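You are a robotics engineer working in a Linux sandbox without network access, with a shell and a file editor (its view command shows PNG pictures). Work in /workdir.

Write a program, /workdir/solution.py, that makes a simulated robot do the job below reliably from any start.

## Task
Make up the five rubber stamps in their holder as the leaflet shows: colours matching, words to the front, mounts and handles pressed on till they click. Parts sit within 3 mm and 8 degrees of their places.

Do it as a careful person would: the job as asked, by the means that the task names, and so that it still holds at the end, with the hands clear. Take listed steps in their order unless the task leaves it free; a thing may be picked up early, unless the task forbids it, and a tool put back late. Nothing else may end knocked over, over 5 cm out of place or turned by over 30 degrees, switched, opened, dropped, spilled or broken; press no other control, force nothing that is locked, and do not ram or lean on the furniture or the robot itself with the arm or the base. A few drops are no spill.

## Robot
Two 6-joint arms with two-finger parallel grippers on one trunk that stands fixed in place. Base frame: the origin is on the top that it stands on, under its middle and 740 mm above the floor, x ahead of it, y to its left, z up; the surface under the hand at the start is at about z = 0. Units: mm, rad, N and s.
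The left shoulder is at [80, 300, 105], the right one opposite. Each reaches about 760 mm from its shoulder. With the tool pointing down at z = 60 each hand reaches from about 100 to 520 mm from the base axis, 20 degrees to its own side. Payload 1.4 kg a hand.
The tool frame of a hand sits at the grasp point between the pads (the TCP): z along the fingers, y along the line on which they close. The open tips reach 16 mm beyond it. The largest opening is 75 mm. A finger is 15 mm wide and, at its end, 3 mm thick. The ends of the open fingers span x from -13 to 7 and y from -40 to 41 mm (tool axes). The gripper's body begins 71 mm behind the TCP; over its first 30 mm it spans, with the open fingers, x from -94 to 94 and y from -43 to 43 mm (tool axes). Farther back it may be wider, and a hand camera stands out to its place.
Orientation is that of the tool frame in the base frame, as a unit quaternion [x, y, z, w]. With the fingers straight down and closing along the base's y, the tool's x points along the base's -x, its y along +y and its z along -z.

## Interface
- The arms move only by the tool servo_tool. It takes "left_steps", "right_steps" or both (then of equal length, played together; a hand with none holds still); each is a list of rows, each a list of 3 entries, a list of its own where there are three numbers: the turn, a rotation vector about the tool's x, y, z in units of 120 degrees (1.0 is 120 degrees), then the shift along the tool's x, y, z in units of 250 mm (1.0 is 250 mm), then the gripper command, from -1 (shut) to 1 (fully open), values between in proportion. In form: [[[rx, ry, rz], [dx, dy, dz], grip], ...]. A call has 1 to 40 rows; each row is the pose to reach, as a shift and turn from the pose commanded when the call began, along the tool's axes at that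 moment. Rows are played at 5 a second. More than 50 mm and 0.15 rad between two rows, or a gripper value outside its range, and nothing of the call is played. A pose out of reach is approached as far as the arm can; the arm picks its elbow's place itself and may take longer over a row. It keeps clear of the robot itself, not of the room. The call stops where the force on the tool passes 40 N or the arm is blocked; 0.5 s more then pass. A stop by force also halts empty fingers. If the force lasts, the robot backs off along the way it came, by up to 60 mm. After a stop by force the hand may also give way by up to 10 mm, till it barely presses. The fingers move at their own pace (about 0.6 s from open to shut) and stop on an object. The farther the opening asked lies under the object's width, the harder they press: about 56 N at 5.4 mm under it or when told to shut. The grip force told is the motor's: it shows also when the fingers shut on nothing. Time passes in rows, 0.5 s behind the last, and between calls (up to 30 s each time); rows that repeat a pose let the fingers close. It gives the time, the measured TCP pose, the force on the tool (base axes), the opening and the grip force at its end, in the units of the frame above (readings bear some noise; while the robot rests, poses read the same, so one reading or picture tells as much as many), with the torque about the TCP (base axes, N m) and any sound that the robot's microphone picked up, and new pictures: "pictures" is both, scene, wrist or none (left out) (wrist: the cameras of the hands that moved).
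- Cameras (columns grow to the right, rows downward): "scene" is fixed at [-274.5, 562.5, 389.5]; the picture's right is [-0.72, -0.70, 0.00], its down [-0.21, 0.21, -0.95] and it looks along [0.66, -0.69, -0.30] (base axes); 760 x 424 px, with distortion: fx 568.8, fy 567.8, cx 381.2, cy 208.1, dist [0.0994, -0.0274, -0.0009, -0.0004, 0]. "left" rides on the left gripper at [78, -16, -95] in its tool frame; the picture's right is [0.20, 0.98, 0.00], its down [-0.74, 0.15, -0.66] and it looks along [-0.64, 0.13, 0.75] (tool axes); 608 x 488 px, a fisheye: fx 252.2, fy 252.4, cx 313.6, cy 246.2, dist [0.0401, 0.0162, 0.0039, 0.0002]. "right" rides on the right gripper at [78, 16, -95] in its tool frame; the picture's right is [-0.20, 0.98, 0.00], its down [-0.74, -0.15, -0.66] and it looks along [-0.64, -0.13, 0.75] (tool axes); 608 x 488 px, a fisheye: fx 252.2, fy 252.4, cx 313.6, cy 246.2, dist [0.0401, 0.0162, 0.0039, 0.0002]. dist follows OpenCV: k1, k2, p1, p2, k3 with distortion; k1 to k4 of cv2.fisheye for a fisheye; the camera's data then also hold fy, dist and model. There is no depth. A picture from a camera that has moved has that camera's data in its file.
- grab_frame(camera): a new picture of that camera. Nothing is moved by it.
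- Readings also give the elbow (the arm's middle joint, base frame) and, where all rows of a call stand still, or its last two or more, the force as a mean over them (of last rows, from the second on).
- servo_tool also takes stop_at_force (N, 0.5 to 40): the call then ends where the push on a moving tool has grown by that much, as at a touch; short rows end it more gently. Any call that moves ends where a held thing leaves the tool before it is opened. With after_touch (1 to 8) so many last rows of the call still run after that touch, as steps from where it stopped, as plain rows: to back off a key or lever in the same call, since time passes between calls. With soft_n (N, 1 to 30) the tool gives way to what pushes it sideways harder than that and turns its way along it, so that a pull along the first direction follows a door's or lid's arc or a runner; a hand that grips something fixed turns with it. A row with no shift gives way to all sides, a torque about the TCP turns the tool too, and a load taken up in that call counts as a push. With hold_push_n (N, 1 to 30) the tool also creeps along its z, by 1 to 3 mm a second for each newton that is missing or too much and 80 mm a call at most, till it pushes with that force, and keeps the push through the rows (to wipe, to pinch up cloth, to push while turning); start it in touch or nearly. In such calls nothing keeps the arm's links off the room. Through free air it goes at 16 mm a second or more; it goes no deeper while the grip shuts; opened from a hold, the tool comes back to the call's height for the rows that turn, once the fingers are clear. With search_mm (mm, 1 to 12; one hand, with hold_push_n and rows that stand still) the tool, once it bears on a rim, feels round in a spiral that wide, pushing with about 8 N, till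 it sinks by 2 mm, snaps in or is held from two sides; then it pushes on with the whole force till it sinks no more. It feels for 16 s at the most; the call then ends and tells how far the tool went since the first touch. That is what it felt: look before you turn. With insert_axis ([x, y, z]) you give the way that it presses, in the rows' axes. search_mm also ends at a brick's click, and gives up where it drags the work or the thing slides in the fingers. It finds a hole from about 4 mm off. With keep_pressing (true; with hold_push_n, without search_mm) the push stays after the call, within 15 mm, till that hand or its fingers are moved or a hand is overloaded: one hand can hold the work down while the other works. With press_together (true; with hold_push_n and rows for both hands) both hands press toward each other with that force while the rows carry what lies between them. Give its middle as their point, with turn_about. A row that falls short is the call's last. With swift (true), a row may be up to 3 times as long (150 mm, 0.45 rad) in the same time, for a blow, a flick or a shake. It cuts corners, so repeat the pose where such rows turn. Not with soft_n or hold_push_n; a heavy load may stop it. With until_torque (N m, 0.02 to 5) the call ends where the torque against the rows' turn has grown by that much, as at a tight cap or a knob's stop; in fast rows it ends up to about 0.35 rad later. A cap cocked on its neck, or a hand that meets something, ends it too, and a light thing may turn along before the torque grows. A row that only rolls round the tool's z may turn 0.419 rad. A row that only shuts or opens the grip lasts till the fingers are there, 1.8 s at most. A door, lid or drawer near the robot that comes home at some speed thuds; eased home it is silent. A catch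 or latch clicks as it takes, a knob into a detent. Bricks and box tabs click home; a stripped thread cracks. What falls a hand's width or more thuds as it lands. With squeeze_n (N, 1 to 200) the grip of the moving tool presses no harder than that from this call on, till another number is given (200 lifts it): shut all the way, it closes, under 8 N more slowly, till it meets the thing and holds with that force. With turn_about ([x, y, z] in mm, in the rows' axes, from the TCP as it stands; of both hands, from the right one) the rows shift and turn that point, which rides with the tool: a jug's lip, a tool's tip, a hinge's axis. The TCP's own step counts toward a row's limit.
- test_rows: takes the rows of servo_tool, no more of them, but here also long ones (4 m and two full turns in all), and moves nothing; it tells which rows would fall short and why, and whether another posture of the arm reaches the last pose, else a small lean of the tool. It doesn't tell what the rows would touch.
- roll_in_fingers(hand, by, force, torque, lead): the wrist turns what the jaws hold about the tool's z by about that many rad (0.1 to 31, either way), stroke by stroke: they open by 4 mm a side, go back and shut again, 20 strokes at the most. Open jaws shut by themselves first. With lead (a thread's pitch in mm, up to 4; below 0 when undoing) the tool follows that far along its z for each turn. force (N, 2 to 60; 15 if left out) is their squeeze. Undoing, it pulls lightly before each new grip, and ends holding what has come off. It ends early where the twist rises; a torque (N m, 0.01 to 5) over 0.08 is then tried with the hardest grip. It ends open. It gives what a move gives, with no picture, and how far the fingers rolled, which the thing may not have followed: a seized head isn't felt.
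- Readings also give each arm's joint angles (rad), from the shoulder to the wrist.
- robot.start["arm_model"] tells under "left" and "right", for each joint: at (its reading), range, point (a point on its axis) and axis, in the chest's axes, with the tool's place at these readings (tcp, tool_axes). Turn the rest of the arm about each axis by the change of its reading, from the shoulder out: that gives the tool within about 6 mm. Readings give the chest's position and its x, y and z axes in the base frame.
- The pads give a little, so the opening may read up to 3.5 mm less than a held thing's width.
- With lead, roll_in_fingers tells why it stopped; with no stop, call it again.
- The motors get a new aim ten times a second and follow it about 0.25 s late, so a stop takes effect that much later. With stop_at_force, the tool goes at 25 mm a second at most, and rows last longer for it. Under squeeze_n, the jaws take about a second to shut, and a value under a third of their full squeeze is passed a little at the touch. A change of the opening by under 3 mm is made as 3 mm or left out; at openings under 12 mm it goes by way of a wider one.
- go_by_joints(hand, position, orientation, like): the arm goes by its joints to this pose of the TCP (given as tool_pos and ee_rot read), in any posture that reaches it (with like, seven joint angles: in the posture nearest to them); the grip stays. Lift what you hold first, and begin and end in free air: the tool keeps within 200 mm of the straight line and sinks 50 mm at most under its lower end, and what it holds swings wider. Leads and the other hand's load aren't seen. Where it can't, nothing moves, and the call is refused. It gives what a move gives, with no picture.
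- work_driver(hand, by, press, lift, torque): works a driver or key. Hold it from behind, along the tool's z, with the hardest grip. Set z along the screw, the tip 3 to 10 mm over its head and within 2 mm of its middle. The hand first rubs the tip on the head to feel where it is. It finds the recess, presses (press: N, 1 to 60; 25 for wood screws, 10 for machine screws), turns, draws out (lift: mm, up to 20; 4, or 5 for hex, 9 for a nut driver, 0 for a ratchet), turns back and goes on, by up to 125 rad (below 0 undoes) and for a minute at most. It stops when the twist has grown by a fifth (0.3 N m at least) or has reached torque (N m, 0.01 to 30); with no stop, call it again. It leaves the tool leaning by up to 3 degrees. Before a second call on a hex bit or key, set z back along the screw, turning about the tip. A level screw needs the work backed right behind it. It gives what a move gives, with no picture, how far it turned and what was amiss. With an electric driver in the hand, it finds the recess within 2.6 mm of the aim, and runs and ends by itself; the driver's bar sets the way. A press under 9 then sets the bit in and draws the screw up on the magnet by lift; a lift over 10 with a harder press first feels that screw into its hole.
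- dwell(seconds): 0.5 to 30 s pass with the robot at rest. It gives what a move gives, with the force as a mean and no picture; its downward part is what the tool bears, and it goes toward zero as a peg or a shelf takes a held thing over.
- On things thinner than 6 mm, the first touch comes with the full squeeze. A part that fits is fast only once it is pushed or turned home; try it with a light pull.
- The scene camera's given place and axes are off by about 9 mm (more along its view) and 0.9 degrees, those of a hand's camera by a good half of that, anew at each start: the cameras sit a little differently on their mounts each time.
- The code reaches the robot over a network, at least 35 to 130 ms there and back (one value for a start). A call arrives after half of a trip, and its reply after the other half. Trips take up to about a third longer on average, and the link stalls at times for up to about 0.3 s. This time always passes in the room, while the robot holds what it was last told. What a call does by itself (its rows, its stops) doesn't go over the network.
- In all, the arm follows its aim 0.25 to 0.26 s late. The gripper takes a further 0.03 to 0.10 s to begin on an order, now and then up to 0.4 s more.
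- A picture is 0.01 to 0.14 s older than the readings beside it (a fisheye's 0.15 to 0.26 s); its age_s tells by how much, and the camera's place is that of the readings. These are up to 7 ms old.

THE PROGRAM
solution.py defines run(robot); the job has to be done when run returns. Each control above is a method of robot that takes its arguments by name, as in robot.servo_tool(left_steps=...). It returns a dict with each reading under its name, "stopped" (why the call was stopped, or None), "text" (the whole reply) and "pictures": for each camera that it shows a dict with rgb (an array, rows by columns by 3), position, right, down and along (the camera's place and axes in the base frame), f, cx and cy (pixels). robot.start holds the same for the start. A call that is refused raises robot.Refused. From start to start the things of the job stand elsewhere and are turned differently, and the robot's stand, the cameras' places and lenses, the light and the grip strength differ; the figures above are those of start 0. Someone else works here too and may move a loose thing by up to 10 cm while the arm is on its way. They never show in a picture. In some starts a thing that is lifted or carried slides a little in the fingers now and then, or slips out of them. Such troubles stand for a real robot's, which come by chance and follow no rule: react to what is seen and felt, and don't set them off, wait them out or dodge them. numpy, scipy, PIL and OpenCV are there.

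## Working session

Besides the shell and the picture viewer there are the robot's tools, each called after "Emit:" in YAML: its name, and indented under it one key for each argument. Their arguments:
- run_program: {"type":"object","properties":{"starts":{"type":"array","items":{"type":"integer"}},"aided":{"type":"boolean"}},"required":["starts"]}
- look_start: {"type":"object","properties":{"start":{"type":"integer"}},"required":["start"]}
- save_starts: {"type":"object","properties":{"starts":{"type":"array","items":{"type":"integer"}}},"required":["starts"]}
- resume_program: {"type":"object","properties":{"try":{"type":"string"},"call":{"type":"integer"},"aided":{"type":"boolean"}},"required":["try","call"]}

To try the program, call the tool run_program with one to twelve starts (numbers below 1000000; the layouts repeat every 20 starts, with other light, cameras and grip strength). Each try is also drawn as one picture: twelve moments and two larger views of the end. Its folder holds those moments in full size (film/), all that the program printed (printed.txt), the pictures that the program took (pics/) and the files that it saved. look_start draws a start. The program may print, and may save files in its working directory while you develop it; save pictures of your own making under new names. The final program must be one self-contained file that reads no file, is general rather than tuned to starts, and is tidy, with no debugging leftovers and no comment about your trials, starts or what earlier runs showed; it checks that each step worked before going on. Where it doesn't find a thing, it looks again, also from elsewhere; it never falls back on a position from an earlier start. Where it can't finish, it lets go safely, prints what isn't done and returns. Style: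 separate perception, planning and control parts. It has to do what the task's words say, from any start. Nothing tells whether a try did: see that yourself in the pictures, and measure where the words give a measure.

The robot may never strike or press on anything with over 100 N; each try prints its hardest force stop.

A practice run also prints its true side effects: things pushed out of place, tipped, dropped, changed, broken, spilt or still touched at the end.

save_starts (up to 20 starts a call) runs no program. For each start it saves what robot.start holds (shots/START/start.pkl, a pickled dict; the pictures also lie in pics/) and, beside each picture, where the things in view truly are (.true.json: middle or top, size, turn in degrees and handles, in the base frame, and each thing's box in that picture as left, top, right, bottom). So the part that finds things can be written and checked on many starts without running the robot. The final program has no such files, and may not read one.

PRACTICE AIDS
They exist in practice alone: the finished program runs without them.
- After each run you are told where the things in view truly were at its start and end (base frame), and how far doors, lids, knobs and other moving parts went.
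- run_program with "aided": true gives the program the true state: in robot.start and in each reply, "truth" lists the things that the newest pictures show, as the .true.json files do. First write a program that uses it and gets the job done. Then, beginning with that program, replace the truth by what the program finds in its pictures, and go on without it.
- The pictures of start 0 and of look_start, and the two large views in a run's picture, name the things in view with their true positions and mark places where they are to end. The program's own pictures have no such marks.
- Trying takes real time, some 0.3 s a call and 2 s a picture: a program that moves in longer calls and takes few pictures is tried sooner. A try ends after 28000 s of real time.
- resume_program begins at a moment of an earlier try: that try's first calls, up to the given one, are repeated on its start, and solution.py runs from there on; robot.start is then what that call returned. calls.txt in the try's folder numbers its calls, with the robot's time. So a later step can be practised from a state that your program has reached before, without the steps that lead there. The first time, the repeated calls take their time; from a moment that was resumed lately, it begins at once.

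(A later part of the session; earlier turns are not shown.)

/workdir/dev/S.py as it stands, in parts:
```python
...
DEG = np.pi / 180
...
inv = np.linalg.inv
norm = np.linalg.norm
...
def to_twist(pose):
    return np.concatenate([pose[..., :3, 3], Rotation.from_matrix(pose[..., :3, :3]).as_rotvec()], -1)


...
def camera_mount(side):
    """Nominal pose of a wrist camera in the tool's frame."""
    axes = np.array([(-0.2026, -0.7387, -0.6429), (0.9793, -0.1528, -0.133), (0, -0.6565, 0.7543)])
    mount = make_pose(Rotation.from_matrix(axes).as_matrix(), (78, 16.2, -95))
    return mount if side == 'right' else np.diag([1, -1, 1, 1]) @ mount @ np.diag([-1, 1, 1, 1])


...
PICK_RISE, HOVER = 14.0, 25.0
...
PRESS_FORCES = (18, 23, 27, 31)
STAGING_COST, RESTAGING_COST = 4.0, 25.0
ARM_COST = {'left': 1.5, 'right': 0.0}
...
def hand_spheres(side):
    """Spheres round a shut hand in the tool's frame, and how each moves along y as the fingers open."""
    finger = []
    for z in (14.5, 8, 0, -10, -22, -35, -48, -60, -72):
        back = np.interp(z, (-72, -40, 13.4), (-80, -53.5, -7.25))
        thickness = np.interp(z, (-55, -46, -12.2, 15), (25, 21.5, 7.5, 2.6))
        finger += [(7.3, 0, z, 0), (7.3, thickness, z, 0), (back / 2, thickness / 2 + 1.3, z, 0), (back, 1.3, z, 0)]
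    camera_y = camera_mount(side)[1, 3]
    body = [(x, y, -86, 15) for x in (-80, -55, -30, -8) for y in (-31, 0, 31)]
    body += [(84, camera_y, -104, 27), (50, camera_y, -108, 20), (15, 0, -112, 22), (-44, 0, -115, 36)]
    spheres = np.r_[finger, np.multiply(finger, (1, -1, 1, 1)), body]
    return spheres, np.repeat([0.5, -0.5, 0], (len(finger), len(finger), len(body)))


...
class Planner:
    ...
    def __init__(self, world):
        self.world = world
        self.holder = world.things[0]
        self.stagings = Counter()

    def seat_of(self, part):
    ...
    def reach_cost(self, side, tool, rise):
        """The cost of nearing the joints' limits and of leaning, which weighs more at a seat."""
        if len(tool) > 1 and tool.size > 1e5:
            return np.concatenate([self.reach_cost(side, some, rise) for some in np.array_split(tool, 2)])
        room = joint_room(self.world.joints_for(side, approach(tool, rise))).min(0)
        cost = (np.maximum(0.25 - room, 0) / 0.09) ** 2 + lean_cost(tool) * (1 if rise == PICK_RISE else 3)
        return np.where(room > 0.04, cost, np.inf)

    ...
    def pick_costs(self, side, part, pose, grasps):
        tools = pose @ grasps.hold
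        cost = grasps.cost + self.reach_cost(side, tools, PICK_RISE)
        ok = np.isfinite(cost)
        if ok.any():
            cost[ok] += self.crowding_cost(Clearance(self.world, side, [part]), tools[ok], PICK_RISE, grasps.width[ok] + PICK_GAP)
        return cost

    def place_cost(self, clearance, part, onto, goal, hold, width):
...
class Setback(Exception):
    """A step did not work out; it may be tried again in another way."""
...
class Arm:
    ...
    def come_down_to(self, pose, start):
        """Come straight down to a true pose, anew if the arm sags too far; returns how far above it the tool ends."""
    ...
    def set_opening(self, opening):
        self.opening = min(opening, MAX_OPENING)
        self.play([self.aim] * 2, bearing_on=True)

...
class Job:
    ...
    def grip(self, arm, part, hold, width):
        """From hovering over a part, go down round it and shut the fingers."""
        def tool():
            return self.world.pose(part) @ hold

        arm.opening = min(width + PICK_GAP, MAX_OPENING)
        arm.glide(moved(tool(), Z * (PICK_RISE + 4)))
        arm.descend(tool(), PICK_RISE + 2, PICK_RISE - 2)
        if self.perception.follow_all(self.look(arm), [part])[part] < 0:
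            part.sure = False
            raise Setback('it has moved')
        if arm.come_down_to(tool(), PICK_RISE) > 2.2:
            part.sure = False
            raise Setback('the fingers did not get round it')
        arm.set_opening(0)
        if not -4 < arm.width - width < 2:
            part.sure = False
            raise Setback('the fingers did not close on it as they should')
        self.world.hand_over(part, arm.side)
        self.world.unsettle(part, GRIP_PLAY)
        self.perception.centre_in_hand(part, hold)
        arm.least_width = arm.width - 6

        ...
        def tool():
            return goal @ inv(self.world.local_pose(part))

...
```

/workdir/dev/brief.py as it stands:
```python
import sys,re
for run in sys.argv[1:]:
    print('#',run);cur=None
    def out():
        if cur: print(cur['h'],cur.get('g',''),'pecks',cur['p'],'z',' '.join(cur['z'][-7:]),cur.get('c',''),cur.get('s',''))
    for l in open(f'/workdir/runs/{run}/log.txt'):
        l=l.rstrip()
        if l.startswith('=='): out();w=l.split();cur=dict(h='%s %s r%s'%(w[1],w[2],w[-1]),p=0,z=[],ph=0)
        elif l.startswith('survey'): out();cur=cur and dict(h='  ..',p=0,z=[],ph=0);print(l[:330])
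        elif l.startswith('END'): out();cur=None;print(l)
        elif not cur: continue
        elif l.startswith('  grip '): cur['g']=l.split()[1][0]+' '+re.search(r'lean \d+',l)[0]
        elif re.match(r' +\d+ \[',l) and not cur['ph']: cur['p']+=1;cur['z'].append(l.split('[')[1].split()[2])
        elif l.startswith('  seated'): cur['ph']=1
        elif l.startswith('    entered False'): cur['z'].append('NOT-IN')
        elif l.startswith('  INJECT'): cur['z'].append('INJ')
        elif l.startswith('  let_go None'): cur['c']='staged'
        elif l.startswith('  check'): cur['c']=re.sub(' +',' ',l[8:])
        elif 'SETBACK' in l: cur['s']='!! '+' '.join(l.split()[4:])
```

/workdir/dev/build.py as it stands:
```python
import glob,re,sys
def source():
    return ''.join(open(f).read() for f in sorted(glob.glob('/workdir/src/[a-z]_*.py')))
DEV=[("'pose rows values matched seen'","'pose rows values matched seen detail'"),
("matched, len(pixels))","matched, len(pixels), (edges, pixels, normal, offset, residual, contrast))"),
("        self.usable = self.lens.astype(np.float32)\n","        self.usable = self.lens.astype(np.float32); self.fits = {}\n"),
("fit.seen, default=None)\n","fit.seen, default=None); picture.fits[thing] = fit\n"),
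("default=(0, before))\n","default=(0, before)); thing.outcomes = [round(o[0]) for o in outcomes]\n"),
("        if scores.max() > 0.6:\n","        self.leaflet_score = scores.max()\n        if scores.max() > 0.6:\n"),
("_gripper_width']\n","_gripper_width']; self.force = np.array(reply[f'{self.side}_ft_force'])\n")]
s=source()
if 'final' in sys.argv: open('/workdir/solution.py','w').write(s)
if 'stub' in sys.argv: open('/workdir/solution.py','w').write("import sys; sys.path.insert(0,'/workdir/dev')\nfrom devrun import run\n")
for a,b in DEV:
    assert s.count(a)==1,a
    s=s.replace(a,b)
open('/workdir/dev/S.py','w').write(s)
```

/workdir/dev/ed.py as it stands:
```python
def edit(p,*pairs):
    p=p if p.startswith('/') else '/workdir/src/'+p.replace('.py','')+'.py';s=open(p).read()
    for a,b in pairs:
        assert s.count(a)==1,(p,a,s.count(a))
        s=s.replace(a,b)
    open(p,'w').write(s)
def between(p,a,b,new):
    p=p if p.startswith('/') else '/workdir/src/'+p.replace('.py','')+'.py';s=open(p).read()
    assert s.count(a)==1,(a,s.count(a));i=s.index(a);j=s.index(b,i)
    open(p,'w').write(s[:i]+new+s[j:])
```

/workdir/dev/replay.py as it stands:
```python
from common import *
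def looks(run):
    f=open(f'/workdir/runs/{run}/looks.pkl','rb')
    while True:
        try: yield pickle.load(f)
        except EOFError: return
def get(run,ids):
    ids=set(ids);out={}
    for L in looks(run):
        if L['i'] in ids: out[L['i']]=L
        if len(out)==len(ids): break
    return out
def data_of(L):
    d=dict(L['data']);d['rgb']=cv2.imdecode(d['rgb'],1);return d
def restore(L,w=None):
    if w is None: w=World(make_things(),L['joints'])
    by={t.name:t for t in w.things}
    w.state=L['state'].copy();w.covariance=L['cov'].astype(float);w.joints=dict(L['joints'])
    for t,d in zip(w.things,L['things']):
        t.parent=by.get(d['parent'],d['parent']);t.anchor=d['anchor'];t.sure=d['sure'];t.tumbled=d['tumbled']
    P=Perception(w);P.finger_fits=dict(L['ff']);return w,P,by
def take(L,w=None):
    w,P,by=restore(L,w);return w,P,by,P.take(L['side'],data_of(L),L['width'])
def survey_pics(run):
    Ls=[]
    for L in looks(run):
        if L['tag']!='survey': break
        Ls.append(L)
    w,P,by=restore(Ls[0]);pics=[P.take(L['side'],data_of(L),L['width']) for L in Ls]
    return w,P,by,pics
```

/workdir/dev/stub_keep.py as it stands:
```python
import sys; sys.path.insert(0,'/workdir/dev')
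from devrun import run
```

```bash
cd /workdir/dev; cp stub_keep.py ../solution.py; cat > /tmp/e1.py <<'E'
import sys;sys.path.insert(0,'/workdir/dev')
from ed import *
edit('g_planning',
("""    camera_y = camera_mount(side)[1, 3]
""","""    finger += [(-92, 0, -50, 0), (-92, 21, -50, 0), *[(x, 10.5, -61, 11) for x in (-81, -63, -45, -27)]]
    camera_y = camera_mount(side)[1, 3]
"""),
("(84, camera_y, -104, 27)","(84, camera_y, -106, 23)"),
("""        self.stagings = Counter()
""","""        self.stagings, self.failed_grasps = Counter(), []
"""),
("""        cost = grasps.cost + self.reach_cost(side, tools, PICK_RISE)
        ok = np.isfinite(cost)
""","""        cost = grasps.cost + self.reach_cost(side, tools, PICK_RISE)
        for failed in self.failed_grasps:
            change = to_twist(inv(failed) @ tools)
            cost += FAILURE_COST / (1 + (norm(change[:, :3], axis=1) / 25) ** 4 + (norm(change[:, 3:], axis=1) / (12 * DEG)) ** 4)
        ok = np.isfinite(cost)
"""),
("STAGING_COST, RESTAGING_COST = 4.0, 25.0","STAGING_COST, RESTAGING_COST, FAILURE_COST = 4.0, 25.0, 20.0"))
edit('i_job',
("""        if arm.come_down_to(tool(), PICK_RISE) > 2.2:
            part.sure = False
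            raise Setback('the fingers did not get round it')
        arm.set_opening(0)
        if not -4 < arm.width - width < 2:
            part.sure = False
            raise Setback('the fingers did not close on it as they should')
""","""        is_round = arm.come_down_to(tool(), PICK_RISE) < 2.2
        if is_round:
            arm.set_opening(0)
        if not (is_round and -4 < arm.width - width < 2):
            part.sure = False
            self.planner.failed_grasps.append(tool())
            raise Setback('the fingers did not close on it as they should' if is_round else 'the fingers did not get round it')
"""))
E
python /tmp/e1.py; python build.py; cat tplan.py; cd ..; OMP_NUM_THREADS=1 python dev/brief.py 027_start84 027_start86 | cut -c1-200 | grep -v " True \[" 
```

```text
from common import *
LF={0:(614,-197,-91),1:(545,76,-45),5:(622,-136,-90),7:(638,-237,-90),9:(566,-216,-89),12:(488,113,-43),13:(466,70,-45),15:(496,94,-44),16:(561,-22,-47),17:(637,-233,-90),18:(539,-3,-45),19:(507,105,-46),6:(505,-175,-90),2:(510,100,-45)}
PARK={'left':(5,170,195,22),'right':(-30,200,195,22)}
def truth_world(s):
    w=new_world(s);tr=truth(s);T={t.name:t for t in w.things};c=spread(1,1)
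    x,y,a=LF.get(s%20,(620,-200,-90));w.put(T['leaflet'],None,shift(x,y)@turn(Z,a*DEG)@shift(0,-96.5),c)
    for t in w.things:
        if t.name in tr: w.put(t,None,tr[t.name],c)
        elif t.kind=='handle':
            if tr.get('lying',[0])[0]==t.colour: w.put(t,None,shift(*tr['lying'][1][:2])@turn(Z,tr['lying'][2]*DEG)@resting_poses('handle',t.colour)[0],c)
            else: w.put(t,None,tr['rack']@shift(62*(('red','yellow','white','blue','green').index(t.colour)-2),0,6),c)
    for h in SIDES: w.joints[h]=inverse(h,polar_pose(h,*PARK[h]))
    return w,T
def lean(M): return np.degrees(np.arccos(-M[2,2]))
def sim(s):
    w,T=truth_world(s);pl=Planner(w);out=[];t0=time.time();c=spread(1,1);nroute=0
    for t in w.things[3:]:
        o=t.kind[0]+t.colour[0]+':'
        if not t.known or not pl.seat_of(t)[0].known: out.append(o+'?');continue
        for k in range(3):
            v=pl.viewpoint(transform(w.pose(t),centre_of(t.shape)),[t],[])
            if v is None: o+='NOVIEW '
            tf=pl.transfer(t)
            if tf is None: o+='NOPLAN';break
            h=tf.side;g=other_side(h);w.joints[g]=inverse(g,polar_pose(g,*PARK[g]));P=w.pose(t)@tf.hold
            q=w.joints_for(h,approach(P,PICK_RISE)[0]);r=pl.route(h,q,75)
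            if r is None: o+='NOROUTE1 '
            w.joints[h]=q;w.put(t,h,inv(tf.hold),c);G=w.pose(tf.onto)@tf.goal@tf.hold
            q=w.joints_for(h,approach(G,pl.rise(t,tf.onto))[0]);r2=pl.route(h,q,tf.width)
            if r2 is None: o+='NOROUTE2 '
            w.joints[h]=q;w.put(t,tf.onto,tf.goal,c);o+='%s%.0f'%(h[0].upper(),tf.cost)+('(%.0f/%.0f)'%(lean(P),lean(G)) if max(lean(P),lean(G))>15 else '')
            nroute+=len(r if r is not None else [])+len(r2 if r2 is not None else [])
            if tf.onto is not None: break
        if not o.endswith(':R0'): out.append(o)
    print(s,'%.0fs'%(time.time()-t0),nroute,*out,flush=True)
if __name__=='__main__':
    for s in map(int,sys.argv[1:]): sim(s)
# 027_start84
survey holder [419, 416, -130, 417, 415, -93, 63] d6 a-0; rack [266, 267, 266, 267, 171, 173, 158] d7 a0; leaflet 3.33 [ 633. -239.] -91; blue die [107, 124, 100, 128] d6 a-0; red die [192, 188, 199, 
red die r468 r lean 0 pecks 0 z INJ  !! it slipped out of the fingers
yellow die r547 l lean 0 pecks 0 z  staged 
blue mount r621 r lean 14 pecks 34 z 5.8 6. 6. 6. 5.9 6. -23.9 staged !! it does not go in
yellow mount r816 r lean 0 pecks 0 z INJ  !! it slipped out of the fingers
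yellow mount r830 r lean 0 pecks 2 z 3.2 3.2 staged !! it does not click
green handle r1014 r lean 0 pecks 34 z 11.8 11.9 11.6 11.8 11.8 11.8 -31.4 staged !! it does not go in
white handle r1204 r lean 7 pecks 0 z INJ  !! it slipped out of the fingers
white handle r1215  pecks 0 z   
survey holder [419, 416, -130, 417, 415, -93, 63] d7 a-0; rack [266, 267, 266, 267, 171, 173, 158] d7 a0; leaflet 3.33 [ 631. -239.] -91; blue die [107, 124, 100, 128] d223 a-164; red die [192, 188, 1
  ..  pecks 0 z   
survey holder [419, 416, -130, 417, 415, -93, 63] d7 a-0; rack [266, 267, 266, 267, 171, 173, 158] d7 a0; leaflet 3.33 [ 630. -239.] -91; blue die [107, 124, 100, 128] d223 a-164; red die [192, 188, 1
  ..  pecks 0 z   !! the white handle is not to be found
white handle r1364  pecks 0 z   
survey holder [419, 416, -130, 417, 415, -93, 63] d7 a-0; rack [266, 267, 266, 267, 171, 173, 158] d7 a0; leaflet 3.33 [ 630. -239.] -91; blue die [107, 124, 100, 128] d223 a-164; red die [192, 188, 1
  ..  pecks 0 z   
survey holder [419, 416, -130, 417, 415, -93, 63] d7 a-0; rack [266, 267, 266, 267, 171, 173, 158] d8 a0; leaflet 3.33 [ 630. -239.] -91; blue die [107, 124, 100, 128] d223 a-164; red die [192, 188, 1
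  ..  pecks 0 z   
survey holder [419, 416, -130, 417, 415, -93, 63] d31 a-0; rack [266, 267, 266, 267, 171, 173, 158] d9 a0; leaflet 3.33 [ 630. -240.] -91; blue die [107, 124, 100, 128] d248 a-164; red die [192, 188, 
  ..  pecks 0 z   !! the white handle is not to be found
white handle r1603  pecks 0 z   
survey holder [419, 416, -130, 417, 415, -93, 63] d31 a-1; rack [266, 267, 266, 267, 171, 173, 158] d8 a0; leaflet 3.33 [ 630. -240.] -91; blue die [107, 124, 100, 128] d248 a-164; red die [192, 188, 
  ..  pecks 0 z   
survey holder [419, 416, -130, 417, 415, -93, 63] d31 a-1; rack [266, 267, 266, 267, 171, 173, 158] d8 a0; leaflet 3.33 [ 630. -240.] -91; blue die [107, 124, 100, 128] d248 a-164; red die [192, 188, 
  ..  pecks 0 z   
survey holder [419, 416, -130, 417, 415, -93, 63] d31 a-1; rack [266, 267, 266, 267, 171, 173, 158] d8 a0; leaflet 3.33 [ 629. -240.] -91; blue die [107, 124, 100, 128] d248 a-164; red die [192, 188, 
  ..  pecks 0 z   !! the white handle is not to be found
white handle r1746  pecks 0 z   
survey holder [419, 416, -130, 417, 415, -93, 63] d31 a-1; rack [266, 267, 266, 267, 171, 173, 158] d8 a0; leaflet 3.33 [ 629. -240.] -91; blue die [107, 124, 100, 128] d248 a-164; red die [192, 188, 
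  ..  pecks 0 z   
survey holder [419, 416, -130, 417, 415, -93, 63] d31 a-1; rack [266, 267, 266, 267, 171, 173, 158] d9 a0; leaflet 3.33 [ 629. -240.] -91; blue die [107, 124, 100, 128] d248 a-164; red die [192, 188, 
  ..  pecks 0 z   
survey holder [419, 416, -130, 417, 415, -93, 63] d31 a-1; rack [266, 267, 266, 267, 171, 173, 158] d8 a0; leaflet 3.33 [ 629. -240.] -91; blue die [107, 124, 100, 128] d248 a-164; red die [192, 188, 
  ..  pecks 0 z   !! the white handle is not to be found
END cpu 513 rss 438 real 1935 calls 1663 looks 326
# 027_start86
survey leaflet 2.93 [ 571. -177.] -90; blue die [177, 176, 176, 176] d8 a1 [('left', [-1.2, 0.5, -0.0, -1.6, -3.4, 1.5]), ('right', [-0.2, -0.0, 0.5, 3.2, -0.9, -0.4])] {'left': 10, 'right': 9}
white die r567 r lean 7 pecks 1 z INJ -15.4 staged !! the holder is not where it was
white mount r743 r lean 0 pecks 0 z INJ  !! it slipped out of the fingers
blue handle r796 r lean 0 pecks 0 z INJ  !! it slipped out of the fingers
blue handle r808  pecks 0 z   
survey leaflet 2.93 [ 571. -178.] -90; blue die [177, 176, 176, 176] d330 a-18; red die [208, 208, 209, 209] d116 a-87; green die [202, 216, 204, 200] d329 a26; yellow die [142, 166, 165, 140] d392 a-
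  ..  pecks 0 z   !! no hand can take it
blue handle r889  pecks 0 z   !! no hand can take it
blue handle r899  pecks 0 z   !! no hand can take it
red handle r912 r lean 0 pecks 4 z 4.9 0.6 NOT-IN 5.6 0.5 staged !! it does not click
red handle r969 r lean 44 pecks 0 z   !! the fingers did not get round it
red handle r1014 r lean 44 pecks 0 z   !! it has moved
red handle r1043 l lean 0 pecks 0 z  staged 
red handle r1080 l lean 37 pecks 29 z 9.9 9.7 10. 9.8 8.9 9.9 -27.4 staged !! it does not go in
blue handle r1275  pecks 0 z   !! no hand can take it
blue handle r1286  pecks 0 z   !! no hand can take it
blue handle r1297  pecks 0 z   !! no hand can take it
blue handle r1305  pecks 0 z   !! no hand can take it
blue handle r1360  pecks 0 z   !! no hand can take it
blue handle r1368  pecks 0 z   !! no hand can take it
blue handle r1377  pecks 0 z   !! no hand can take it
blue handle r1391  pecks 0 z   !! no hand can take it
blue handle r1401  pecks 0 z   !! no hand can take it
blue handle r1410  pecks 0 z   !! no hand can take it
blue handle r1421  pecks 0 z   !! no hand can take it
blue handle r1433  pecks 0 z   !! no hand can take it
END cpu 302 rss 437 real 1452 calls 1189 looks 205
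```

```bash
cd /workdir; (cd dev; OMP_NUM_THREADS=1 nohup python tplan.py $(seq 0 19) > /tmp/tplan_new.txt 2>&1 &) ; awk '/^== blue mount/{c++} c==1' runs/027_start84/log.txt | head -70 | cut -c1-230
```

```text
== blue mount call 326 t 0 real 621
  look 55 r view<look_closely mb:72/77 L:14/17 mr:68/78 my:19/20
  located blue mount [ 505.  -516.6    9.4] tilt 0 head -93 False [165, 166, 165, 164]
  look 56 r pick mb:82/83 R:8/15 L:13/13 mr:68/76
  grip right [ 502. -517.   23.] lean 14 w 56.0 hold [-0.  -2.7 22.7] room 0.47
  down 5.7>5.7 1.2>1.2 1.2>1.2 0.0>0.0
  look 57 r grip mb:82/83 mr:35/35
  gripped 54.9 inhand [ 0.1 -1.4 -1.9 -0.3  0.1  0. ]
  look 58 r check_hold<check_hold mb:60/64 H:136/176 R:69/74 L:16/18 db:42/42 dr:42/42 dg:29/36 dy:46/47 dw:30/38 hy:31/36 hw:49/52
    before [-0.4 -5.6 35.2 -0.  -0.4  0.2] after [-0.1 -5.2 36.1  0.1 -0.7  0.2] inhand [ 0.1 -0.   0.   0.2 -0.   0.1] w 54.9
  look 59 r check_hold<check_hold mb:62/64 H:118/165 R:74/83 L:8/12 db:7/20 dr:38/42 dg:28/34 dy:47/47 dw:32/41 hy:20/22 hw:45/48
    before [-0.3 -0.1 10.1  0.   0.2  0.1] after [ 0.8 -0.1  9.8  0.2 -0.   0.1] inhand [ 0.1 -0.1  0.2  0.5 -0.   0.1] w 54.9
      359 [-0.7  0.9  5.3  0.1  0.   0.1] F [1.  0.8 6.3] 
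      360 [-0.3 -0.2  5.4 -0.  -0.1 -0. ] F [0.1 0.2 5.9] 
      361 [ 0.2  0.1  5.5 -0.  -0.1 -0. ] F [0.2 0.7 6.1] 
      362 [ 1.2 -0.5  5.3 -0.2 -0.2  0.1] F [1.1 1.2 6.2] 
  look 60 r check_hold<check_hold mb:61/64 H:120/165 R:74/82 L:6/13 db:19/20 dr:37/42 dg:29/34 dy:46/47 dw:33/42 hy:19/20 hw:44/48
    before [-0.3  0.7  8.9 -0.   0.1 -0.2] after [ 0.6  0.6  9.   0.4 -0.2 -0.1] inhand [ 0.1 -0.1  0.4  0.8 -0.1  0.2] w 54.9
      367 [ 0.3 -1.   5.7 -0.  -0.3  0. ] F [0.9 0.  7.2] 
      368 [-1.2 -0.   5.8 -0.  -0.4  0.1] F [0.7 1.4 6.1] 
      369 [-0.  -1.   5.8 -0.  -0.3  0.3] F [1.3 0.8 6.8] 
      370 [ 0.6 -0.   5.9  0.2 -0.   0.3] F [-0.9 -0.1  4.7] 
      371 [ 0.2  0.1  5.9  0.1 -0.2  0.2] F [-0.2  0.5  5.3] 
      372 [ 0.3  1.3  6.   0.  -0.3  0.2] F [0.6 0.2 5.6] 
  look 61 r check_hold<check_hold mb:60/64 H:125/167 R:71/82 L:7/13 db:20/20 dr:36/40 dg:26/34 dy:43/47 dw:35/41 hy:14/17 hw:46/48
    before [ 0.5 -0.  10.3 -0.2 -0.3 -0.4] after [ 1.  -0.1 10.1 -0.  -0.5 -0.5] inhand [ 0.  -0.2  0.6  1.  -0.2  0. ] w 54.9
      377 [-0.9  0.3  5.7  0.2  0.4  0.2] F [0.5 0.8 6.3] 
      378 [ 0.5 -0.   5.7  0.2  0.4  0.2] F [ 0.8 -0.5  6.2] 
      379 [-0.1 -0.4  5.8  0.2  0.4  0.4] F [0.9 0.5 5.1] 
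      380 [-0.4  0.6  5.7  0.2  0.3  0.1] F [0.1 0.9 6. ] 
      381 [-0.1 -1.   5.8  0.1  0.3  0.2] F [1.7 0.  7.5] 
      382 [0.9 0.8 6.  0.2 0.3 0.2] F [ 0.2 -0.5  6.2] 
      383 [ 0.7 -0.2  5.9  0.2  0.3  0.2] F [0.8 1.2 5.7] 
      384 [-1.7 -0.5  5.9  0.3  0.4  0.2] F [-0.5 -0.2  4.5] 
      385 [-1.1  1.1  6.1  0.1  0.2  0.2] F [ 0.9 -0.1  7.1] 
  look 62 r check_hold<check_hold mb:61/64 H:116/164 R:73/82 L:6/13 db:20/20 dr:36/41 dg:27/34 dy:44/47 dw:33/42 hy:19/20 hw:43/48
    before [-0.1  0.8  9.   0.1 -0.2  0.2] after [ 0.6  0.7  8.8  0.2 -0.2  0. ] inhand [ 0.  -0.2  0.6  1.1 -0.1  0.1] w 54.9
      390 [-0.9 -1.   5.8 -0.2  0.4 -0.1] F [ 0.4 -0.1  6.4] 
      391 [-0.5 -0.1  5.9  0.2  0.3  0. ] F [0.4 0.2 4.7] 
      392 [ 0.4 -0.4  6.  -0.1  0.2 -0.2] F [0.8 0.  4.2] 
      393 [ 1.2  1.1  5.9 -0.2  0.1 -0.1] F [-0.3  1.3  6.5] 
      394 [-0.6  1.7  5.8  0.2  0.4 -0.1] F [ 0.  -1.1  4.9] 
      395 [ 2.  -0.9  6.  -0.   0.2 -0.1] F [-0.7 -0.2  5.3] 
      396 [-1.1  0.7  6.   0.1  0.1 -0.1] F [1.8 0.5 5.6] 
      397 [ 0.3 -2.   6.   0.   0.1 -0.3] F [ 1.4 -0.5  6.3] 
      398 [-0.3  0.6  5.8 -0.1  0.1 -0.1] F [1.  1.1 5.6] 
      399 [-2.8 -0.5  6.   0.   0.3 -0.1] F [1.  0.1 6.9] 
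      400 [ 1.   0.4  6.   0.1  0.2 -0.1] F [0.4 0.4 6. ] 
      401 [-1.9 -2.4  6.  -0.1  0.1  0. ] F [0.6 0.1 5.9] 
      402 [ 0.3  2.1  5.9 -0.   0.2  0. ] F [ 1.  -0.4  5.7] 
      403 [-2.6  1.3  6.   0.1  0.2  0. ] F [1.3 1.7 6.9] 
  !! SETBACK blue mount it does not go in
  look 63 r check_hold<check_hold mb:63/64 H:69/90 R:24/24 L:4/14 db:16/28 dr:41/42 dg:24/35 hr:50/54 hy:16/21
    before [  76.1 -120.4   16.1   -0.1   -0.3   91.9] after [  77.4 -120.5   16.3   -0.5   -0.6   91.7] inhand [ 0.1 -0.6  0.8  0.9  0.   0. ] w 54.9
      411 [  73.5 -120.7  -23.9   -0.2   -0.2   92.7] F [-0.2 -0.5  4. ] 
  let_go None [ 214.5 -139.9    1. ] clicks 0
```

```bash
cd /workdir; awk '/^== blue mount/{c++} c==2' runs/027_start84/log.txt | head -20 | cut -c1-230; cd dev; OMP_NUM_THREADS=1 python zoom.py 027_start84 58 59 61 67; cat zoom.py
```

```text
== blue mount call 415 t 764 real 714
  look 64 r view<look_closely H:101/146 mb:47/57 R:54/61 db:25/42 dg:32/36 dy:44/46 dw:22/22 hb:50/52 hy:44/50 hw:43/54
  located blue mount [ 214.3 -139.     9.4] tilt 0 head 0 False [165, 166, 165, 164]
  look 65 r pick H:65/85 mb:61/70 R:31/32 L:11/13 dr:43/51 dg:23/36 hr:50/52 hy:19/30
  grip right [ 214. -140.   21.] lean 0 w 56.0 hold [-0.  -0.  21.4] room 0.65
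  down 3.3>3.3 1.9>1.9 0.2>0.2
  look 66 r grip mb:76/83 H:66/77 R:23/23 dr:40/51 dg:22/27 hr:42/44
  gripped 54.9 inhand [ 0.   1.   0.3  0.2 -0.   0. ]
  look 67 r check_hold<check_hold mb:62/64 H:125/144 R:73/76 L:18/18 db:38/42 dr:51/55 dg:35/48 dy:36/36 dw:29/29 hy:19/23 hw:53/54
    before [-0.5  1.7 46.4  0.8  0.6 -0.1] after [-1.   0.5 46.6  1.   0.4 -0. ] inhand [ 0.   1.   0.5  0.4 -0.   0.1] w 54.9
  look 68 r check_hold<check_hold mb:63/64 H:117/164 R:77/82 db:17/18 dr:37/39 dg:35/48 dy:44/47 dw:31/37 hw:48/52
    before [-0.1  0.4  7.7  0.  -0.1 -0.3] after [ 1.   0.6  7.6  0.2 -0.1 -0.2] inhand [-0.   1.   0.6  0.5  0.   0.2] w 54.9
      445 [ 0.3 -0.1  5.8  0.  -0.1  0.3] F [1.1 0.4 4.3] 
      446 [-0.8  0.1  5.7  0.4  0.2  0.5] F [0.4 0.3 5.3] 
      447 [-0.3  0.2  5.7  0.1 -0.   0.4] F [0.2 0.6 5. ] 
      448 [-0.9 -0.3  5.8  0.3  0.5  0.4] F [1.7 0.5 5.2] 
  look 69 r check_hold<check_hold mb:63/64 H:120/164 R:76/81 db:17/18 dr:35/38 dg:37/48 dy:44/47 dw:30/37 hw:48/52
    before [-0.4 -0.2  9.2 -0.2  0.2  0.3] after [ 0.6 -0.1  9.2  0.1  0.3  0.2] inhand [-0.1  0.9  0.8  0.7  0.2  0.3] w 54.9
      453 [ 0.4  0.6  5.6  0.3 -0.1 -0.2] F [ 1.2 -0.2  4. ] 
      454 [-0.7 -0.3  5.7  0.1 -0.  -0.1] F [1.5 0.1 4.5] 
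from replay import *
def zoom(pic,w,things,center,size=(150,110),k=5,fits=(),gamma=.7):
    """crop round a world point, with the model edges of things drawn as the world has them"""
    cam=inv(w.camera_frame(pic.side).pose);c=pic.project(transform(cam,center));x0,y0=int(c[0]-size[0]/2),int(c[1]-size[1]/2);x0=max(x0,0);y0=max(y0,0)
    im=pic.rgb[y0:y0+size[1],x0:x0+size[0],::-1];im=np.clip((np.maximum(im,0)/np.percentile(im,98))**gamma*255,0,255).astype(np.uint8)
    im=cv2.resize(im,(size[0]*k,size[1]*k),interpolation=cv2.INTER_CUBIC);P=Perception(w)
    for t in things:
        e,px,*_=visible_edges(pic,t.shape,cam@w.pose(t),P.blockers(pic,t))
        for p in px: cv2.circle(im,tuple(np.int32(((p-(x0,y0)+.5)*k-.5)*16)),24,(255,0,255),-1,16,4)
    return im[::-1,::-1].copy()
def after(run,i):
    """picture i with the world as it was at the next look (same joints)"""
    Ls=get(run,(i,i+1));w,P,by,pic=take(Ls[i]);return Ls[i],w,P,by,pic
if __name__=='__main__':
    run=sys.argv[1];ims=[]
    for i,L in get(run,map(int,sys.argv[2:])).items():
        w,P,by,pic=take(L);t=by[L['part']];w.unsettle(t,CREEP);w.unsettle(by['holder'],NUDGE);P.follow_all(pic,[by['holder'],t])
        im=zoom(pic,w,[x for x in w.things if x.known],w.middle(t));cv2.putText(im,str(i),(5,15),0,.5,(0,0,0));ims.append(im)
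    grid(ims,2)
```

View /workdir/pics/m.png

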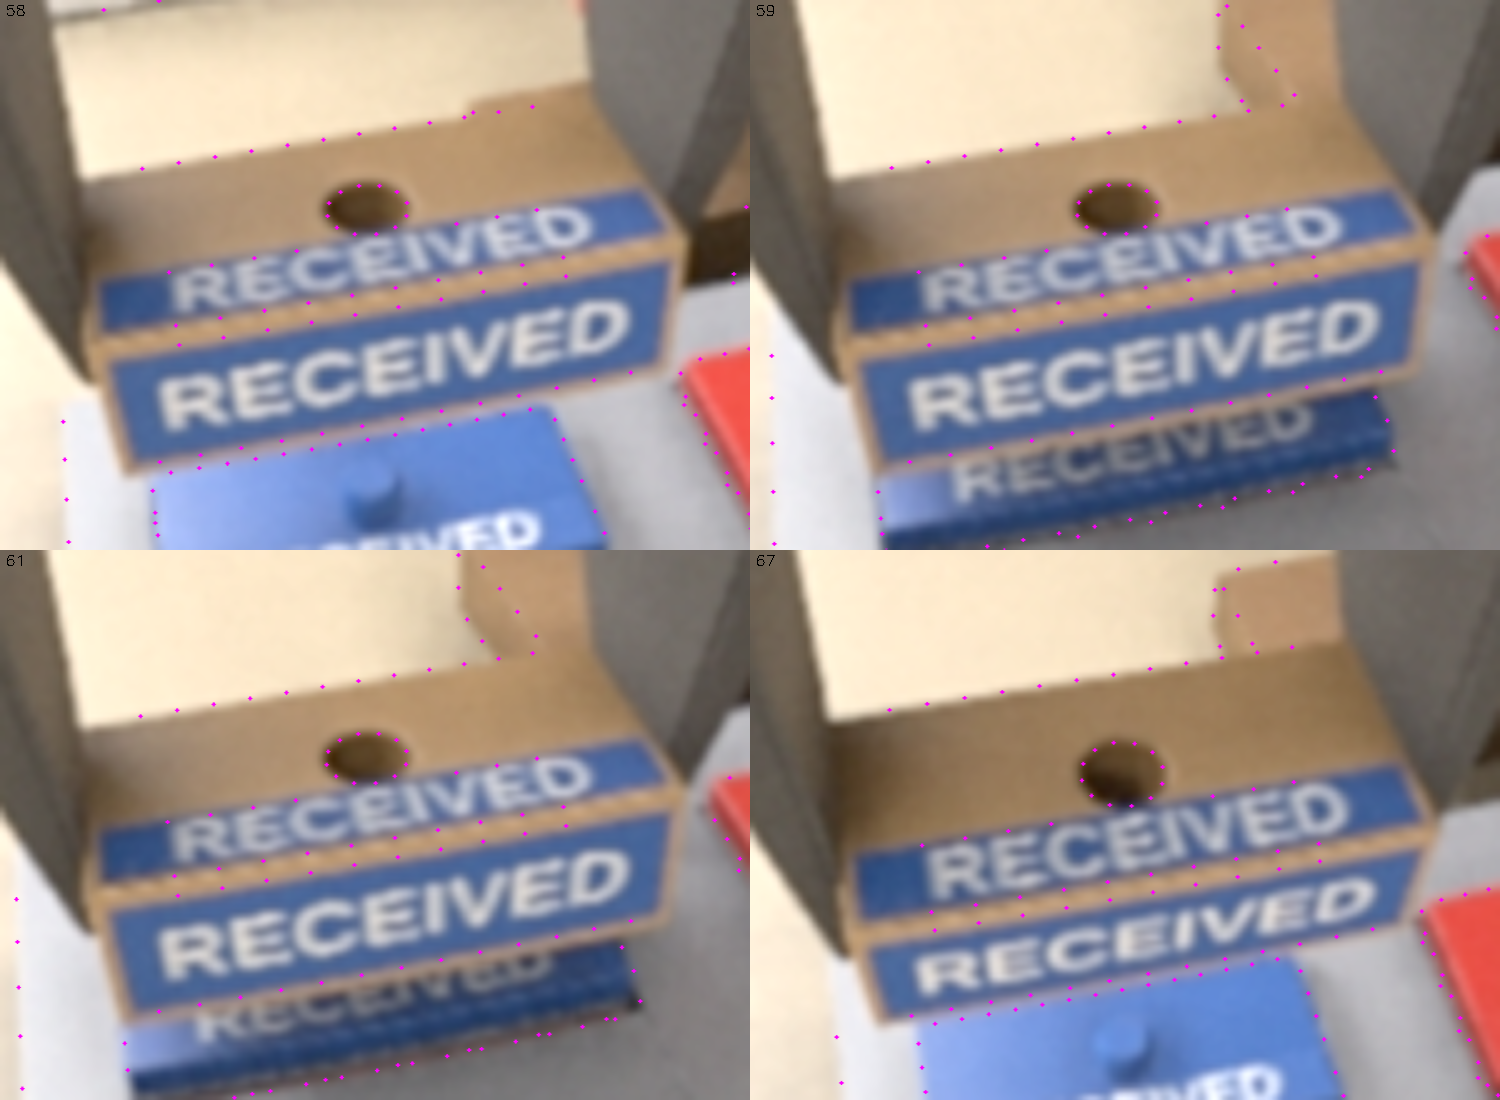

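```bash
cd /workdir; awk '/^== blue mount/{c++} c==2' runs/027_start84/log.txt | sed -n 19,45p | cut -c1-200; echo; awk '/^== green handle/{c++} c==1' runs/027_start84/log.txt | head -60 | grep -v "^  look.*pick" | cut -c1-150 | head -34;  awk '/^== green handle/{c++} c==2' runs/027_start84/log.txt | head -28 | cut -c1-150
```

```text
      453 [ 0.4  0.6  5.6  0.3 -0.1 -0.2] F [ 1.2 -0.2  4. ] 
      454 [-0.7 -0.3  5.7  0.1 -0.  -0.1] F [1.5 0.1 4.5] 
      455 [ 0.1 -1.   5.8  0.3 -0.  -0.1] F [0.8 0.8 5.2] 
      456 [ 0.1 -0.1  5.7  0.4  0.1 -0.1] F [1.6 1.2 7.6] 
      457 [-1.   1.2  1.4  0.3  0.1  0.1] F [ 1.1 -0.4  3. ] 
      458 [-0.9  1.3  1.4  0.3  0.1  0.1] F [1.  0.2 3.2] 
  look 70 r has_entered H:111/159 R:71/77 dr:37/38 dg:34/48 dy:45/47 dw:30/37 hb:43/44 hw:49/52 mb:63/64
    entered True
  seated [-0.2  1.   1.2  0.2 -0.1 -0.1]
   call 461 servo_tool None ['heard: snap']
      461 [-0.5  1.5 -2.   0.5 -0.3 -0. ] F [ 0.3 -0.3 18.6] 
      462 [-0.8  0.9  0.5  0.5  0.1 -0. ] F [-0.2 -0.8  1. ] 
  let_go blue die [339.1 -71.2  26. ] clicks 1
  look 71 r finish_part H:131/155 mb:65/70 R:82/87 L:15/19 dr:48/53 dg:33/48 dy:36/36 dw:29/29 hr:24/27 hw:41/43
  check True [-0.   0.3  0.1 -0.2 -0.2 -0.4]
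== red mount call 468 t 0 real 759
  look 72 r view<look_closely mr:73/86 mw:35/36
  located red mount [ 412.4 -637.     9. ] tilt 0 head -100 False [188, 184, 188, 185]
  look 73 r pick mr:73/78 L:15/16 my:65/78 mw:18/18
  grip right [ 409. -636.   23.] lean 14 w 50.0 hold [ 0.  -2.7 22.7] room 0.48
  down 3.2>3.2 0.2>0.2
  look 74 r grip mr:78/78 L:13/14 my:50/54
  gripped 48.9 inhand [ 0.2  1.   2.2  0.4 -0.   0.1]
  look 75 r check_hold<check_hold mr:53/57 H:129/164 R:57/57 db:17/17 dr:27/28 dg:27/36 dy:36/39 dw:24/29 mb:66/103 hb:52/52 hr:35/37 hy:14/15 hw:18/20
    before [ 2.5 -6.1 38.5  0.1 -0.3  0.2] after [ 3.2 -6.9 38.1  0.2 -0.4  0.2] inhand [-0.1  0.9  2.4  0.7 -0.1  0.1] w 48.9
  look 76 r check_hold<check_hold mr:57/57 H:118/160 R:59/63 db:21/23 dr:15/18 dg:33/36 dy:39/39 dw:32/32 mb:85/103 hb:48/48 hr:45/52 hg:42/42
    before [-1.4  0.4 10.2 -0.1 -0.1 -0.1] after [-0.6 -0.5 10.2  0.1  0.  -0. ] inhand [-0.1  0.9  2.6  1.   0.1  0.3] w 48.9

== green handle call 799 t 0 real 1014
  grip right [ 425. -393.   59.] lean 0 w 26.6 hold [ 0.1 -0.  53. ] room 0.40
  down 3.6>3.5 0.1>0.1
  look 125 r grip hg:40/51 H:43/62 R:16/31 L:9/15 my:77/89 mw:56/56 hw:12/19
  gripped 25.2 inhand [-0.   0.5  0.3  0.3 -0.2  0. ]
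  look 126 r check_hold<check_hold hg:21/33 H:70/70 R:85/89 L:25/33 mb:17/19 mr:25/25 mg:61/65 mw:13/14 hr:27/28 hy:40/45 hw:53/56
    before [ 2.3  3.9 46.3  0.8 -0.3  0.1] after [ 2.5  4.2 48.   1.5 -0.9  0. ] inhand [-0.7  1.6  2.   1.  -0.6  0. ] w 25.2
  look 127 r check_hold<check_hold hg:29/38 H:61/61 R:93/97 L:26/28 mr:24/24 mg:45/45 mw:16/17 hr:30/34 hy:44/49 hw:53/56
    before [ 0.  -0.2 13.7 -0.  -0.  -0.4] after [ 0.3 -0.8 14.3  0.  -0.3 -0.5] inhand [-1.1  1.9  2.5  1.  -0.7  0. ] w 25.2
      823 [ 0.2  0.9 11.4  0.6  0.2  0.2] F [1.3 0.  6.6] 
      824 [-0.4 -0.7 11.1  0.3  0.2  0.1] F [ 0.5 -0.9  6.8] 
      825 [ 0.5  0.3 11.2  0.5  0.3  0.4] F [ 2.  -0.8  6.7] 
      826 [-0.8 -0.4 11.   0.8  0.3  0.2] F [-0.8 -0.9  6. ] 
  look 128 r check_hold<check_hold hg:25/38 H:56/59 R:94/97 L:26/27 mr:24/24 mg:44/50 mw:17/21 hr:31/34 hy:44/49 hw:52/56
    before [-0.1 -0.  13.2 -0.   0.   0.1] after [ 1.4 -1.5 13.5 -0.  -0.3  0.2] inhand [-1.3  2.   2.9  1.  -0.9  0. ] w 25.2
      831 [-0.   0.2 11.5  0.2 -0.1  0.1] F [ 1.4 -1.   7.6] 
      832 [ 0.  -1.3 11.4 -0.  -0.2  0.2] F [ 1.1 -0.1  8.8] 
      833 [-0.3 -0.  11.5  0.4 -0.1  0.2] F [-0.1 -0.3  6.6] 
      834 [ 1.2  0.9 11.5  0.5 -0.2  0.1] F [ 1.4 -0.6  6.4] 
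      835 [ 0.8 -0.9 11.3  0.  -0.3 -0.1] F [ 1.4 -1.1  8.3] 
      836 [-0.9  0.7 11.7  0.3 -0.1  0.1] F [ 1.  -0.4  6.8] 
  look 129 r check_hold<check_hold hg:23/37 H:59/61 R:91/96 L:26/27 mr:24/24 mg:38/42 mw:16/16 hr:29/34 hy:42/49 hw:52/56
    before [-0.2 -0.6 12.4 -0.3  0.  -0.2] after [ 0.6 -1.5 12.5  0.  -0.8 -0. ] inhand [-0.9  2.2  3.1  1.4 -1.6  0. ] w 25.2
      841 [ 1.2  0.2 11.9  0.5 -0.1 -0.1] F [1.8 0.1 7.6] 
      842 [-1.4 -0.9 12.   0.4  0.1  0.2] F [ 0.5 -1.2  6.9] 
      843 [-0.2  0.3 11.8  0.8  0.1  0.2] F [-0.3 -1.2  6.2] 
      844 [-0.5 -1.1 11.6  0.3  0.2 -0.3] F [ 1.1 -1.1  6.3] 
      845 [-0.9  1.2 11.8  0.3  0.3 -0.2] F [0.4 0.8 7.8] 
      846 [ 0.3 -1.  11.8  0.6  0.3 -0.3] F [1.6 0.4 7.6] 
      847 [ 0.8  2.  12.   0.8  0.2  0. ] F [-0.1 -0.4  6.1] 
      848 [-1.3  0.3 11.6  0.4  0.2  0. ] F [ 0.6 -0.6  7.1] 
      849 [ 1.  -0.4 11.7  0.4  0.2  0.3] F [ 1.3 -1.4  7. ] 
  look 130 r check_hold<check_hold hg:24/30 H:56/61 R:91/94 L:26/27 mr:24/24 mg:40/44 mw:15/17 hr:29/34 hy:40/49 hw:53/56
    before [ 0.3  0.2 12.7 -0.2  0.3 -0.1] after [ 0.9 -1.  12.9 -0.3 -0.4 -0.5] inhand [-0.6  2.1  3.3  1.4 -2.1  0. ] w 25.2
== green handle call 880 t 1574 real 1135
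  look 132 r view<look_closely H:62/86 hg:19/49 R:31/32 L:13/13 dg:14/19 mb:23/27 mr:43/47 mg:59/73 hb:27/27 hr:46/54 hy:51/57
  look 133 l view<look_closely H:62/87 hg:49/55 R:15/22 L:20/20 db:20/21 mb:61/79 mr:34/40 hb:46/54 hr:35/35 hy:47/54
  located green handle [213.  -58.4  10.4] tilt 81 head -146 True [51, 36, 51, 6, 3, 19, 13, 11, 2, 52, 22, -9]
  look 134 r pick H:67/103 hg:29/37 L:14/15 db:17/17 dr:26/27 dg:33/36 dy:31/40 mr:16/24 mg:24/40 my:31/44 hb:14/18 hr:23/23
  grip right [197. -67.  24.] lean 44 w 26.6 hold [-8.5  0.  52.2] room 0.44
  down 4.0>4.0 0.9>0.9 0.4>0.4
  look 135 r grip hg:27/34 H:43/60 dr:24/26 dg:35/37 dy:23/29 mr:16/24 mg:22/40 my:25/35 hr:33/34 hy:26/35
  gripped 25.2 inhand [ 0.4  0.2  0.1  0.1 -0.3 -0. ]
  look 136 r check_hold<check_hold hg:12/14 H:85/86 R:117/119 L:31/31 mb:27/28 mr:37/45 hb:53/58 hr:42/49 hy:35/45 hw:42/45
    before [-14.7  -0.3  39.9  -0.3  -0.1  -0. ] after [-14.9   0.   39.9  -0.4  -0.   -0.1] inhand [-0.1 -0.2 -0.   0.1 -0.3 -0. ] w 25.2
  look 137 r check_hold<check_hold hg:15/15 H:77/80 R:102/107 L:27/27 mb:23/28 mr:37/44 hb:51/56 hr:41/49 hy:30/45 hw:44/47
    before [-0.3  0.3 13.5  0.2 -0.   0.1] after [-0.9  0.6 13.5  0.   0.1 -0.1] inhand [-0.  -0.1  0.2 -0.  -0.3 -0. ] w 25.2
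      917 [-0.2 -0.3  2.6 -0.3  0.2 -0.2] F [ 0.2 -0.8  0.4] 
      918 [ 0.9  0.   1.5 -0.5 -0.1 -0.2] F [-0.1 -0.6  2.4] 
  look 138 r has_entered H:76/79 R:100/104 L:26/27 mb:21/25 mr:37/45 my:9/16 hb:49/54 hr:39/49 hy:30/45 hw:47/49 hg:13/14
    entered True
  seated [ 0.1  0.7  1.2 -0.5  0.  -0.2]
   call 921 servo_tool None ['heard: snap']
      921 [-1.6  2.3 -3.5  0.4  0.9 -0. ] F [-0.7 -0.8 18.8] 
      922 [ 1.1  0.2  0.4 -0.2 -0.3 -0.2] F [-0.5 -1.3  1.7] 
  let_go green mount [ 334.5 -214.9   34.7] clicks 1
  look 139 r finish_part H:96/109 hg:25/28 R:55/55 L:31/31 mb:29/29 mr:34/45 my:44/47 mw:56/62 hb:50/56 hr:39/47 hy:33/45 hw:42/45
  check True [  0.1  -0.2  -0.    0.2  -0.3 165. ]
== yellow handle call 928 t 0 real 1175
  look 140 r pick H:59/61 hy:48/51 R:56/57 L:17/28 mr:45/55 mg:59/76 my:64/81 mw:43/57 hr:31/45 hg:49/54 hw:54/54
  grip right [ 420. -207.   59.] lean 7 w 26.6 hold [-0.7 -0.4 53. ] room 0.41
  down 2.2>2.1 1.0>1.0 1.0>-0.2
```

```bash
cd /workdir/dev; OMP_NUM_THREADS=1 python zoom.py 027_start84 125 126 127 130; cat /tmp/tplan_new.txt | cut -c1-250
```

```text
0 20s 41 db:R1 dr:L4 dg:L7R0 dy:L9(20/20)R0 mb:R1 mr:R2 hr:L16(44/37)
```

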